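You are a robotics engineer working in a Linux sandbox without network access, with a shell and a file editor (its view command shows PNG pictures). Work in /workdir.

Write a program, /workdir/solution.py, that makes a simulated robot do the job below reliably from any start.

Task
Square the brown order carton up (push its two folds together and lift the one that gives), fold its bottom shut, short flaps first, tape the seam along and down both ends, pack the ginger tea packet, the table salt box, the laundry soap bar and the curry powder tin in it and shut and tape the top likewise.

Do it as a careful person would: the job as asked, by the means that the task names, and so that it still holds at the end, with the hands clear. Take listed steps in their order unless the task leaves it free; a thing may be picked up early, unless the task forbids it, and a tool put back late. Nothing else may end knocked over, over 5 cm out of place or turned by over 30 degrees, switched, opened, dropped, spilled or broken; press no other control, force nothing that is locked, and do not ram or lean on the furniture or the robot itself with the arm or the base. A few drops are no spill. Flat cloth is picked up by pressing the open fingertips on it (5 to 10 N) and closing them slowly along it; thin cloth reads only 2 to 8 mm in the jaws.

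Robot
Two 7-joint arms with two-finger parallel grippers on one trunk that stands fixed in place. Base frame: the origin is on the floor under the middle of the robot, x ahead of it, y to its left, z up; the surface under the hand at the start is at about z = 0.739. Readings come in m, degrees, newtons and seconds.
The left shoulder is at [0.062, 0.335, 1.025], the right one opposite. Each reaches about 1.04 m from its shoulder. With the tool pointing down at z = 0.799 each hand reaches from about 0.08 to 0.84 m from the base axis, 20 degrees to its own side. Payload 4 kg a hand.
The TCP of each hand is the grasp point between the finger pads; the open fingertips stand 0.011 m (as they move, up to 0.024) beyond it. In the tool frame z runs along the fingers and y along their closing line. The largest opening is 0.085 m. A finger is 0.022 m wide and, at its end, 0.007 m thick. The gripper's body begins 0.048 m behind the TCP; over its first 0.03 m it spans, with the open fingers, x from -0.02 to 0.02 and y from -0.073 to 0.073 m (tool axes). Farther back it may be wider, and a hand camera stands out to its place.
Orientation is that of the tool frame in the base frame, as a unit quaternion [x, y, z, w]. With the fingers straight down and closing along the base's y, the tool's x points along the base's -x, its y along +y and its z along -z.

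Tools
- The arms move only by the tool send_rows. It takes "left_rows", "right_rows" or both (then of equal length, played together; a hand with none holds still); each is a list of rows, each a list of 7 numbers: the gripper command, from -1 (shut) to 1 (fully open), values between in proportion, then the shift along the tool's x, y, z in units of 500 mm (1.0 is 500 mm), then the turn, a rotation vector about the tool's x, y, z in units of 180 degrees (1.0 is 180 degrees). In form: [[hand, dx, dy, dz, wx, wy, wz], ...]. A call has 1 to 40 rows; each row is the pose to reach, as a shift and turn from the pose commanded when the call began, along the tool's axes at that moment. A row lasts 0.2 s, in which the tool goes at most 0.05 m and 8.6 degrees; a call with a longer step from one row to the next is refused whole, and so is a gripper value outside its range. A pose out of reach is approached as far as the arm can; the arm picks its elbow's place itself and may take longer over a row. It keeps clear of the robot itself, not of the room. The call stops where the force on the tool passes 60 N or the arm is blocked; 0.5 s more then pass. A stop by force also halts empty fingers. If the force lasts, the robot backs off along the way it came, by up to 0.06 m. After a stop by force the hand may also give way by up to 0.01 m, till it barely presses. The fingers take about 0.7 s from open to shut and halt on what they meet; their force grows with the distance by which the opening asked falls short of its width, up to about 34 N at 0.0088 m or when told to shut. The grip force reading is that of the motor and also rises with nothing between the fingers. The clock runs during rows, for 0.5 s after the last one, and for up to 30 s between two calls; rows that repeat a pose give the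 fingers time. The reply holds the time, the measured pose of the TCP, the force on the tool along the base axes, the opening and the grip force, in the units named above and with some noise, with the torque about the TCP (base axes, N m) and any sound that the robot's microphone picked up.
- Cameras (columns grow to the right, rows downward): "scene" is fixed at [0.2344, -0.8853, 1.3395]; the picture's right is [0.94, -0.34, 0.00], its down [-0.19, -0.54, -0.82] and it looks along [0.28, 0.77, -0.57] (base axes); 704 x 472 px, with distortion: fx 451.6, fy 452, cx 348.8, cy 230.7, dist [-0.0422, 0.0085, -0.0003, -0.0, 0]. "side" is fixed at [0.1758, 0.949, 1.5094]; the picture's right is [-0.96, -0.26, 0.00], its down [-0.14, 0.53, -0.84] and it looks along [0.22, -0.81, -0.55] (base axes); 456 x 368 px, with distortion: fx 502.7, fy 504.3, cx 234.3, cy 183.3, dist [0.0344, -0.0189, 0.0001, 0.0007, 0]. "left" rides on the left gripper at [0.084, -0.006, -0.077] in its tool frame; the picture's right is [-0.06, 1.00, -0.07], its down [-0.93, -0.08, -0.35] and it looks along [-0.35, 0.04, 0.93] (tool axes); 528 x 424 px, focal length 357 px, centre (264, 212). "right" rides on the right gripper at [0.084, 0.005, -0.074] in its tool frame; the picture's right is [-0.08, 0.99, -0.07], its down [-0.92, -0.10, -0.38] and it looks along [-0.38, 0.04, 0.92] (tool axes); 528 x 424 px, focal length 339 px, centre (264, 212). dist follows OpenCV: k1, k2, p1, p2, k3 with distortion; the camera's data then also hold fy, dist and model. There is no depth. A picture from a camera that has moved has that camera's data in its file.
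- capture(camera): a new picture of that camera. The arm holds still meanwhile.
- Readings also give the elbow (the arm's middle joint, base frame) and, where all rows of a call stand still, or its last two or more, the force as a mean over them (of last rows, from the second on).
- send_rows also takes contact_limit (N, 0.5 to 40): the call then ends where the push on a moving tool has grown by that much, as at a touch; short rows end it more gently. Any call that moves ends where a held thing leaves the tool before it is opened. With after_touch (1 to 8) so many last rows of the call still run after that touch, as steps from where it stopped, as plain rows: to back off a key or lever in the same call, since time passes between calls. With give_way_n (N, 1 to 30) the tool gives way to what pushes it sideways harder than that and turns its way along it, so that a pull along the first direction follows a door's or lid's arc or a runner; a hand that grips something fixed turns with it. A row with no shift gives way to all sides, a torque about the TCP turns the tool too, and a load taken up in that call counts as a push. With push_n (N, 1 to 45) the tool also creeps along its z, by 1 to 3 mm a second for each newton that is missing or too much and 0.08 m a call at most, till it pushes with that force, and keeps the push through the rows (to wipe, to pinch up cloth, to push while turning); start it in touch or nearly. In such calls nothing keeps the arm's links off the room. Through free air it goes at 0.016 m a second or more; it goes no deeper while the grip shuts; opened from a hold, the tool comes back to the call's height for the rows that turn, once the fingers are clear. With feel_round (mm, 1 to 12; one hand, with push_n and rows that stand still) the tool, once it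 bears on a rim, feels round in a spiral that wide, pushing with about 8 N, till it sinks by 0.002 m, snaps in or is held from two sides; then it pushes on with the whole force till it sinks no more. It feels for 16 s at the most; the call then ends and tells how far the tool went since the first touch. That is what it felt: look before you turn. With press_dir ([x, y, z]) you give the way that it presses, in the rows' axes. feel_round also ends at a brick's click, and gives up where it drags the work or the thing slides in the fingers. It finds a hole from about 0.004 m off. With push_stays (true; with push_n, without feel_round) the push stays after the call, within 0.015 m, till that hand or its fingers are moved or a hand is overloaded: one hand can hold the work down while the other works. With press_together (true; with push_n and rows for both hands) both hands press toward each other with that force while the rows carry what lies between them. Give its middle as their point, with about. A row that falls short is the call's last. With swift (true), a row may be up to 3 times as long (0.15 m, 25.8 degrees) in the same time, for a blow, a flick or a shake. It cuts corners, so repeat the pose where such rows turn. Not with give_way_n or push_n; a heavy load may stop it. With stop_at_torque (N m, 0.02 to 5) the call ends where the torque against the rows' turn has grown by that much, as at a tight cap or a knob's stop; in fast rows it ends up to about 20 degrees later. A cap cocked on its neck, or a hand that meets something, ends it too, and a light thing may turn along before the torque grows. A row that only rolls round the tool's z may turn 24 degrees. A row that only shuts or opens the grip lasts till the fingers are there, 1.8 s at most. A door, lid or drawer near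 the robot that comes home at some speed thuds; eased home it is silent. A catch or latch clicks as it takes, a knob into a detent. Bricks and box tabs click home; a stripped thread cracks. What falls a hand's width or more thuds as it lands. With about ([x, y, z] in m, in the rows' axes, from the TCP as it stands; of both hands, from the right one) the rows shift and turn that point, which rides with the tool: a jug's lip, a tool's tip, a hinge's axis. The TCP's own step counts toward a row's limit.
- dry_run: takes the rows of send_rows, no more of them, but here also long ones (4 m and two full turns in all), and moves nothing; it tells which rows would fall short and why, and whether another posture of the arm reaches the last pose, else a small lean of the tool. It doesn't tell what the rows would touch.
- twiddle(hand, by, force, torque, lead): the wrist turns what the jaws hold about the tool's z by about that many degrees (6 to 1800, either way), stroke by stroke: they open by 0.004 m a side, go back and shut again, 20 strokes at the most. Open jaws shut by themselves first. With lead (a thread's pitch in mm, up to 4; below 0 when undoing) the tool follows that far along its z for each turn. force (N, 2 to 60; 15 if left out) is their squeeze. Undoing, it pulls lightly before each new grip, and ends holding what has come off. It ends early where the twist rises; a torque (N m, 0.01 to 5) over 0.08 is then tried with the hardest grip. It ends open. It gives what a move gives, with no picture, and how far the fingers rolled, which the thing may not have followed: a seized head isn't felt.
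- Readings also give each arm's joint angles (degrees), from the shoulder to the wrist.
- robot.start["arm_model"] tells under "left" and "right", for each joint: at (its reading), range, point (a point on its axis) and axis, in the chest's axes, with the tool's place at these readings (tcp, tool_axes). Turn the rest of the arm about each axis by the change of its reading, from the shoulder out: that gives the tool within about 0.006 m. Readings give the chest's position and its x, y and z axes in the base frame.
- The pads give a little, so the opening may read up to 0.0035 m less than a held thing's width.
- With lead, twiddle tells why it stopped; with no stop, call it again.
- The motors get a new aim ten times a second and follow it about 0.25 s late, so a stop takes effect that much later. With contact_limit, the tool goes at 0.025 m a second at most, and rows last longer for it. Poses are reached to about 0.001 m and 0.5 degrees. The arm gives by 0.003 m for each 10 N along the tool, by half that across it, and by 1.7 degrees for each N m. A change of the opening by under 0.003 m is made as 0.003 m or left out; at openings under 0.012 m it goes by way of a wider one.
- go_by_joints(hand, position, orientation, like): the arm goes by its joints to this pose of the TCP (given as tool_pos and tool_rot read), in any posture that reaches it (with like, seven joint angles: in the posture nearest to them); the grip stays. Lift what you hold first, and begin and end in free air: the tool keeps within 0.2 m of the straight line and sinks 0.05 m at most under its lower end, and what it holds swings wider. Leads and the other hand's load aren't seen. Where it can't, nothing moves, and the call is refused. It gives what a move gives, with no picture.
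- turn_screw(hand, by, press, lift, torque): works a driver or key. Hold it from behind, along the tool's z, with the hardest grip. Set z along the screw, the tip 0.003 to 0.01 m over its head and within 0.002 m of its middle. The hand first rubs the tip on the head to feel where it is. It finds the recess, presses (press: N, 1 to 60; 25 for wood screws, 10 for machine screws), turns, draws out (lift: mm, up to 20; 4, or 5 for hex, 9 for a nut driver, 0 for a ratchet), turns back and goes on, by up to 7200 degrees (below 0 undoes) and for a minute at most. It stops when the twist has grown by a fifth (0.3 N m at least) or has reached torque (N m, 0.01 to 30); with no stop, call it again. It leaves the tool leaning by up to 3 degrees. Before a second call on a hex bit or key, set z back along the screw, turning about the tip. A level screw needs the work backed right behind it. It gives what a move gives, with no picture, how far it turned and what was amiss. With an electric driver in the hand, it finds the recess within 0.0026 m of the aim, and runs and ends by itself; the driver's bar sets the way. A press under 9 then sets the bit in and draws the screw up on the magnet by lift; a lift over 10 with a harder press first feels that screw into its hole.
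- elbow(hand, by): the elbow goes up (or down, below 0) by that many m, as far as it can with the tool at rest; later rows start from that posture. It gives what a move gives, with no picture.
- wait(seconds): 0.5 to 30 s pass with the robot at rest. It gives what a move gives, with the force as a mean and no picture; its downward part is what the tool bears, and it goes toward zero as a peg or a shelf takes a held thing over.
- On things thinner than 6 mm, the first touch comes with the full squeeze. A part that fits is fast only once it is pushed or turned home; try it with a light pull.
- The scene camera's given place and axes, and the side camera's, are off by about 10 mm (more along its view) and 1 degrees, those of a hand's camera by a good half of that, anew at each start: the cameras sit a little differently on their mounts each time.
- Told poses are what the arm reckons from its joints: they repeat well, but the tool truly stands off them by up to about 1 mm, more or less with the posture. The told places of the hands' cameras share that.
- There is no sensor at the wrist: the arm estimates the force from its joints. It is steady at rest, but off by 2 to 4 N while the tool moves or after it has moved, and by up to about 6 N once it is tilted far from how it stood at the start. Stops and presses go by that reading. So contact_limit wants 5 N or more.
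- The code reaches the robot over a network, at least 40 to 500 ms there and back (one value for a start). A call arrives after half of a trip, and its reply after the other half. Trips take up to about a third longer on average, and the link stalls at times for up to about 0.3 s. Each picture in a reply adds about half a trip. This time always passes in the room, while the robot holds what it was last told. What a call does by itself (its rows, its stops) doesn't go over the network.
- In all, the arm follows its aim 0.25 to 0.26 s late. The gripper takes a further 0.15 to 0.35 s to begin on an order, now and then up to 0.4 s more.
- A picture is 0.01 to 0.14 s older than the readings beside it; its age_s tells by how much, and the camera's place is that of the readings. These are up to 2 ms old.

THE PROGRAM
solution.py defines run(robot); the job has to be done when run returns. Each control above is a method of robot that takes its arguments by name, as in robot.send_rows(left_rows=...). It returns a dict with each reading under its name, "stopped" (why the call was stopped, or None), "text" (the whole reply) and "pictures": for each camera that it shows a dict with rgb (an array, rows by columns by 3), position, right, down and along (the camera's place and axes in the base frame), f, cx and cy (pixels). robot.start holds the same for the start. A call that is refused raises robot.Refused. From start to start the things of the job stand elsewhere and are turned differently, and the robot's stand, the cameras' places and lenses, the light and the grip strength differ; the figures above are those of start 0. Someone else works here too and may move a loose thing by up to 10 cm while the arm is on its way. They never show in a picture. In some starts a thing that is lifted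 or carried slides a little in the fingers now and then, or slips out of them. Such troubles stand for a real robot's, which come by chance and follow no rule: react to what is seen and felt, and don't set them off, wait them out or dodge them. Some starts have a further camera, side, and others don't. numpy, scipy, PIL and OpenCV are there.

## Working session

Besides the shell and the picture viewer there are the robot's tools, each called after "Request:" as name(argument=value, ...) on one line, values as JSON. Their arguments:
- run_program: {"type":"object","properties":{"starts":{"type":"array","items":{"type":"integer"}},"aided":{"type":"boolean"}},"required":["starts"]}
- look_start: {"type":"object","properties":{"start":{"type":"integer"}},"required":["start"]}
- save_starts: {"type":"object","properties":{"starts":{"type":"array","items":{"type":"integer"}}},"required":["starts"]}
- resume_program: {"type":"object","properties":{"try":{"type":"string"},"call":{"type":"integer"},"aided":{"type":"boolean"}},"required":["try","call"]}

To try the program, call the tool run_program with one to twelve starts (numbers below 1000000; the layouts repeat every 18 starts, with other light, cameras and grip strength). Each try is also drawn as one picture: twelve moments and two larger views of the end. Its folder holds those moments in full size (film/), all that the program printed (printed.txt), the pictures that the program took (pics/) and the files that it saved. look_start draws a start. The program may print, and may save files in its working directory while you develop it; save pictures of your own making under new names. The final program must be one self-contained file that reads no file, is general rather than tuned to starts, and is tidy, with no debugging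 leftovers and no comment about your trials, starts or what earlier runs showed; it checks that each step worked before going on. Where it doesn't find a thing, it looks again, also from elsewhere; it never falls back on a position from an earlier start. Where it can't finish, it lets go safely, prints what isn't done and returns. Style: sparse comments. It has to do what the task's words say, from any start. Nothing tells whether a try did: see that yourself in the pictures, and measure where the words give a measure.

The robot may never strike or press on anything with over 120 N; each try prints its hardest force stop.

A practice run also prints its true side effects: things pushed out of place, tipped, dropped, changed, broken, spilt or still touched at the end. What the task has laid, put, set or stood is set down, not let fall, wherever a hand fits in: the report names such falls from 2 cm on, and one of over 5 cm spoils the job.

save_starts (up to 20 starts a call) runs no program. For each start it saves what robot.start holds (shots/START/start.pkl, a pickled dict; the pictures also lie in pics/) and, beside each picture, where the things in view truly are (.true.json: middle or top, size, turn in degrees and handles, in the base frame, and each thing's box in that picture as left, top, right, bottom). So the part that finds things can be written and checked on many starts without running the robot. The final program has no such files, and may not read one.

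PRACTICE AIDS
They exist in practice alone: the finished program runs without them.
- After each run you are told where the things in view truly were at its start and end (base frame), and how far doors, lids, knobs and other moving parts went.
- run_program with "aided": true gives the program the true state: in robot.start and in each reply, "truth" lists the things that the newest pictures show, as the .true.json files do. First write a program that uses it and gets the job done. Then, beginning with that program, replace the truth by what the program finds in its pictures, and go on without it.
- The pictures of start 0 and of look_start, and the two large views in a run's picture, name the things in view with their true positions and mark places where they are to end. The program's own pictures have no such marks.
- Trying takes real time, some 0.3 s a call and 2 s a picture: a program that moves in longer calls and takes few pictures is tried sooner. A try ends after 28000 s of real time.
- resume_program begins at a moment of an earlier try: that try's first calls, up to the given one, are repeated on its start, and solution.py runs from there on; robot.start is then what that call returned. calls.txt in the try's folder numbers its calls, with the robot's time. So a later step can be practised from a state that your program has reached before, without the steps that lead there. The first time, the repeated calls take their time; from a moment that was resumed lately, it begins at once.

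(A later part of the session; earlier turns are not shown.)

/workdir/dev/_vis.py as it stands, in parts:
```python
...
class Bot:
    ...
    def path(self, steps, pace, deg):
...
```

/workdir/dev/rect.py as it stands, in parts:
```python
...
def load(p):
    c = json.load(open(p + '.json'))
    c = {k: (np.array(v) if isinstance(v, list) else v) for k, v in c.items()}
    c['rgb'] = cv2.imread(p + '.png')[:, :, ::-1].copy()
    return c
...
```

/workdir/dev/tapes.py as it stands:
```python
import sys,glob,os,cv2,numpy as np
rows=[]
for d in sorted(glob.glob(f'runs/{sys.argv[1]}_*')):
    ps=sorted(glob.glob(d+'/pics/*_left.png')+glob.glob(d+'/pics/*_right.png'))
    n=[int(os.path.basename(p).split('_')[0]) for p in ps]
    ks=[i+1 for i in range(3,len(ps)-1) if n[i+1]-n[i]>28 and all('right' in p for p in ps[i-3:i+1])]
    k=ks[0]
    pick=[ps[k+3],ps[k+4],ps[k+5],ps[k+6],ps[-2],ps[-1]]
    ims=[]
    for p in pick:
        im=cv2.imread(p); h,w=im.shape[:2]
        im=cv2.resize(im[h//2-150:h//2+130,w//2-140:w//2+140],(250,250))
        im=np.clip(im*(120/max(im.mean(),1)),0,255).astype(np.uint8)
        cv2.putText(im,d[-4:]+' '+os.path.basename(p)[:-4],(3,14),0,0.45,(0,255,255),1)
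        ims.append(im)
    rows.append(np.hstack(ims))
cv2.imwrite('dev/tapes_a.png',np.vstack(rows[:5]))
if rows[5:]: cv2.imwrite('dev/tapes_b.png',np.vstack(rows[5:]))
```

View /workdir/dev/tapes_a.png

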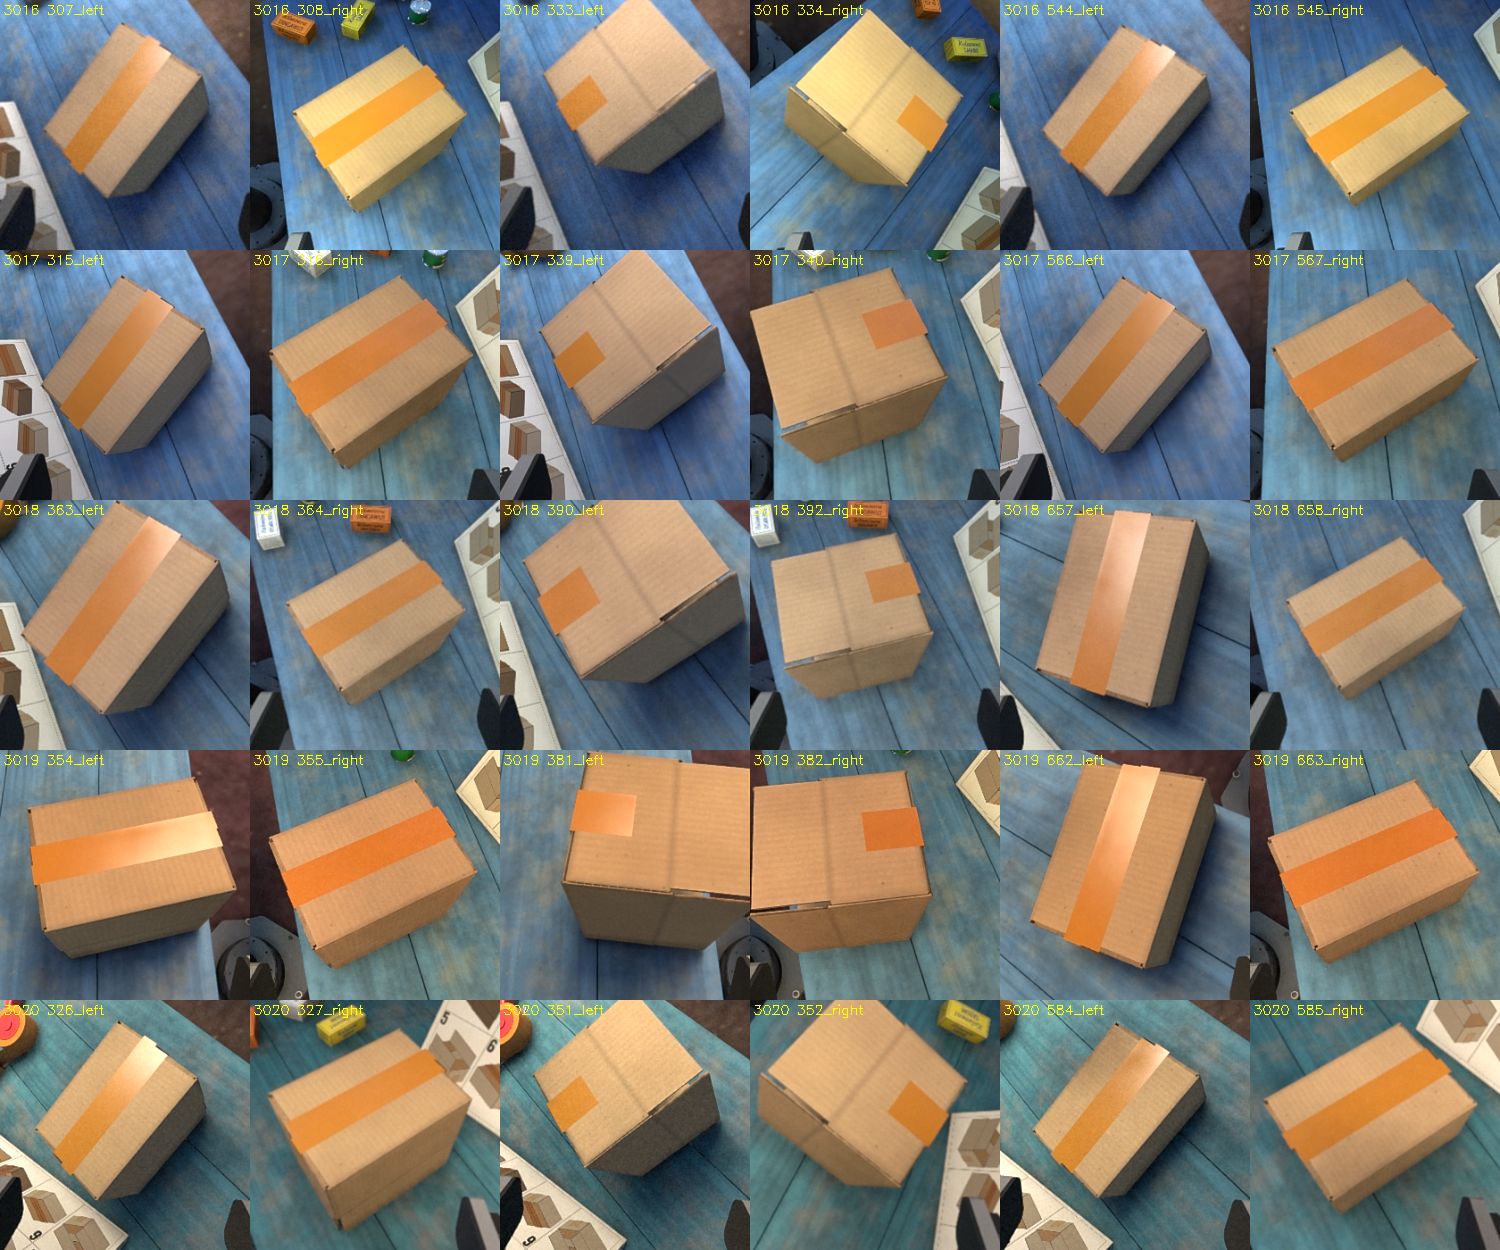

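View /workdir/dev/tapes_b.png

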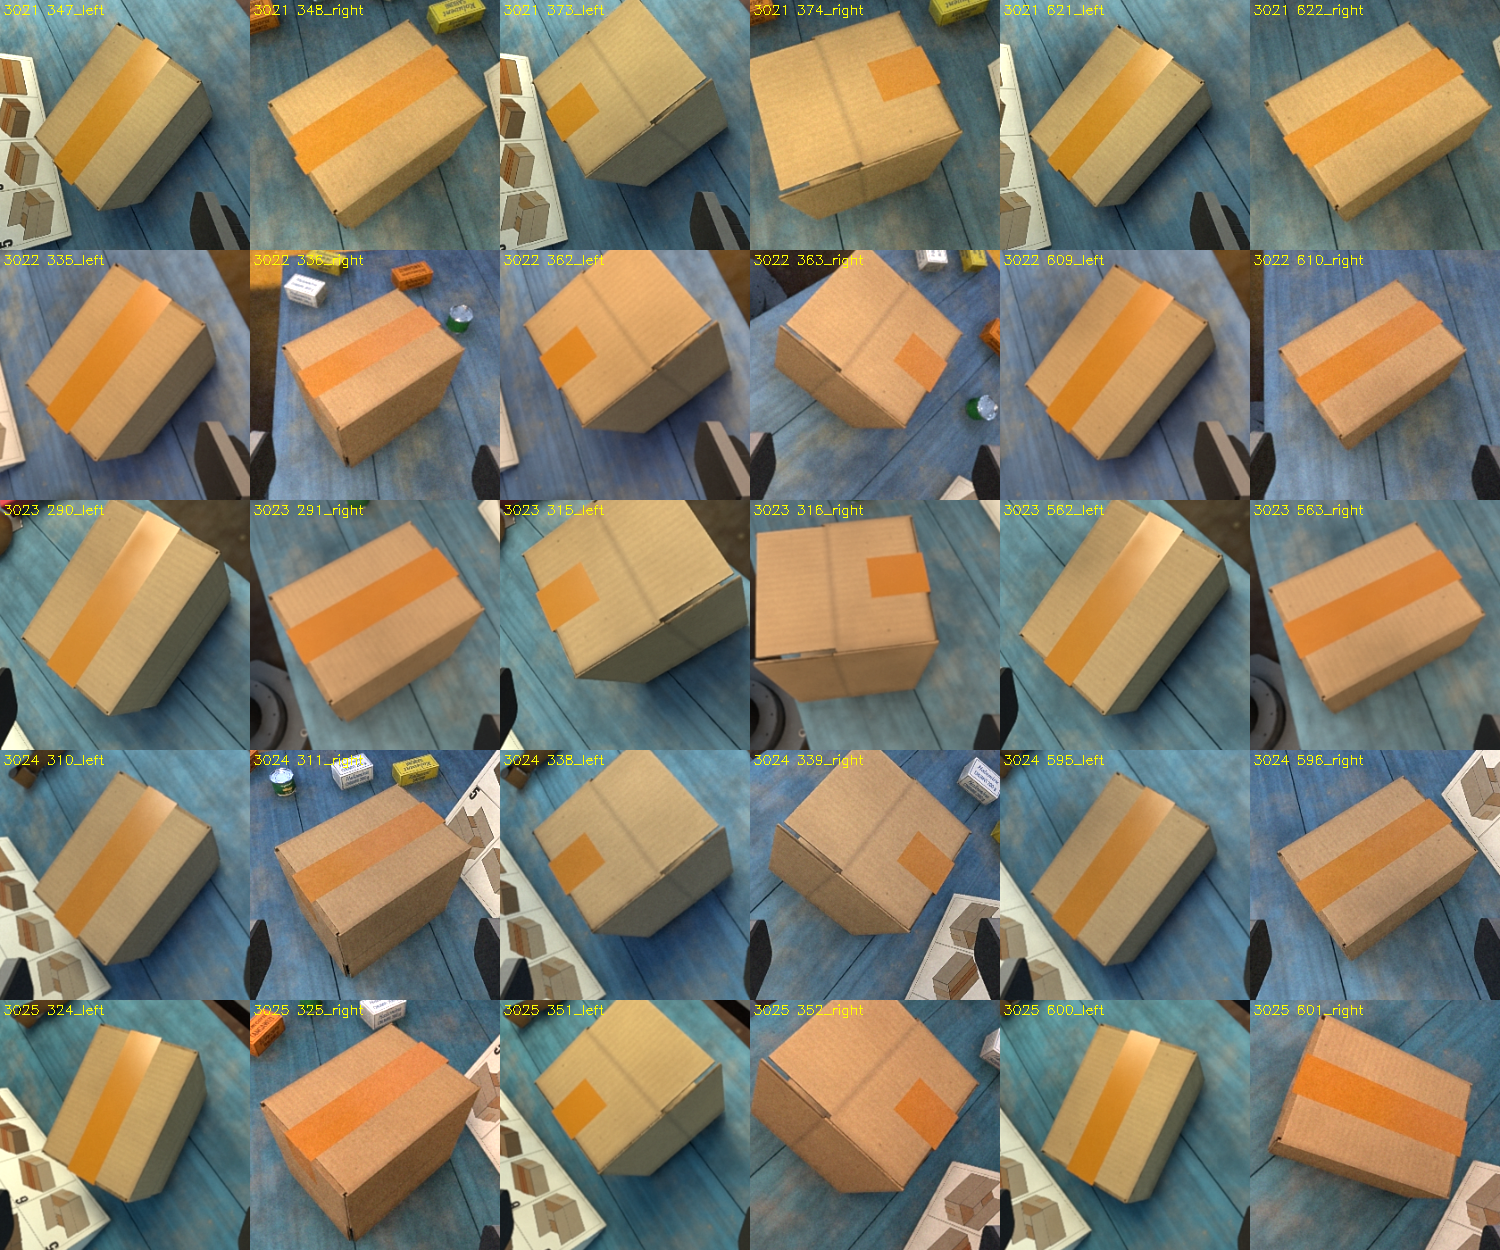

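```bash
cd /workdir && cat > dev/near.py <<'E'
import sys,glob,os,cv2,json,numpy as np
out=[]
for d in sys.argv[1:]:
    ims=[]
    for p in sorted(glob.glob(d+'/pics/*_left.png')+glob.glob(d+'/pics/*_right.png')):
        j=json.load(open(p[:-3]+'json'))
        if j['position'][2]<1.03 and j['position'][1]>-0.25 and int(os.path.basename(p)[:3])>50:
            im=cv2.resize(cv2.imread(p),(176,141))
            cv2.putText(im,d[-4:]+' '+os.path.basename(p)[:5],(3,12),0,0.4,(0,255,255),1)
            ims.append(im)
    while len(ims)%8: ims.append(ims[0]*0)
    out+=[np.hstack(ims[i:i+8]) for i in range(0,len(ims),8)]
cv2.imwrite('dev/near.png',np.vstack(out))
E
python3 dev/near.py runs/083_start3018 runs/083_start3020
```

```text
(no output)
```

View /workdir/dev/near.png

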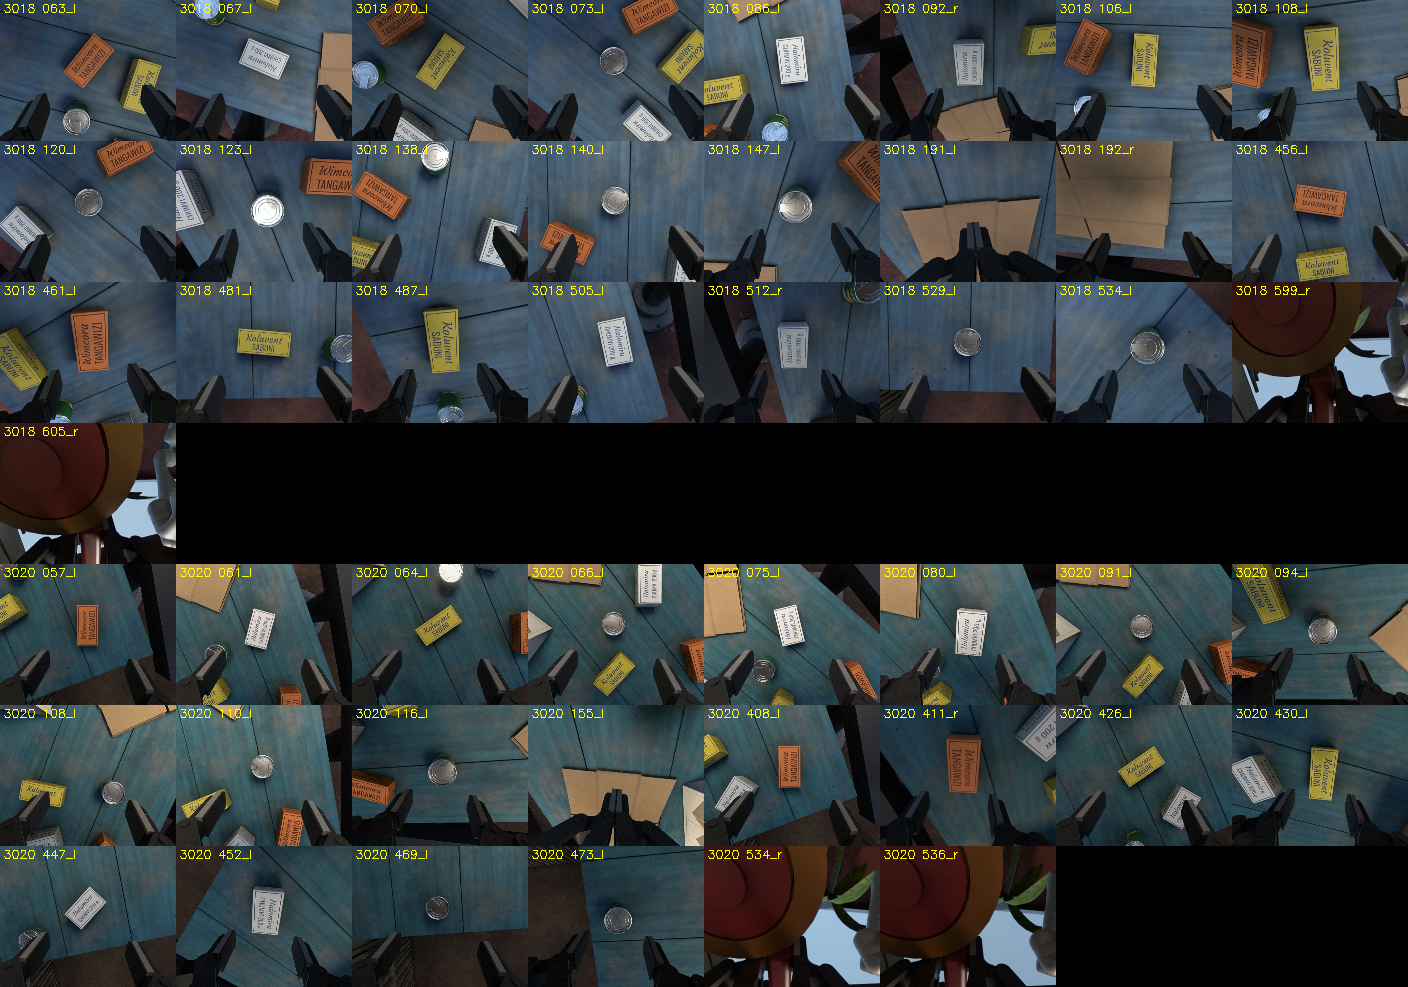

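```bash
cd /workdir && cmp solution.py runs/083_start3016/solution.py && echo same
```

```text
same
```

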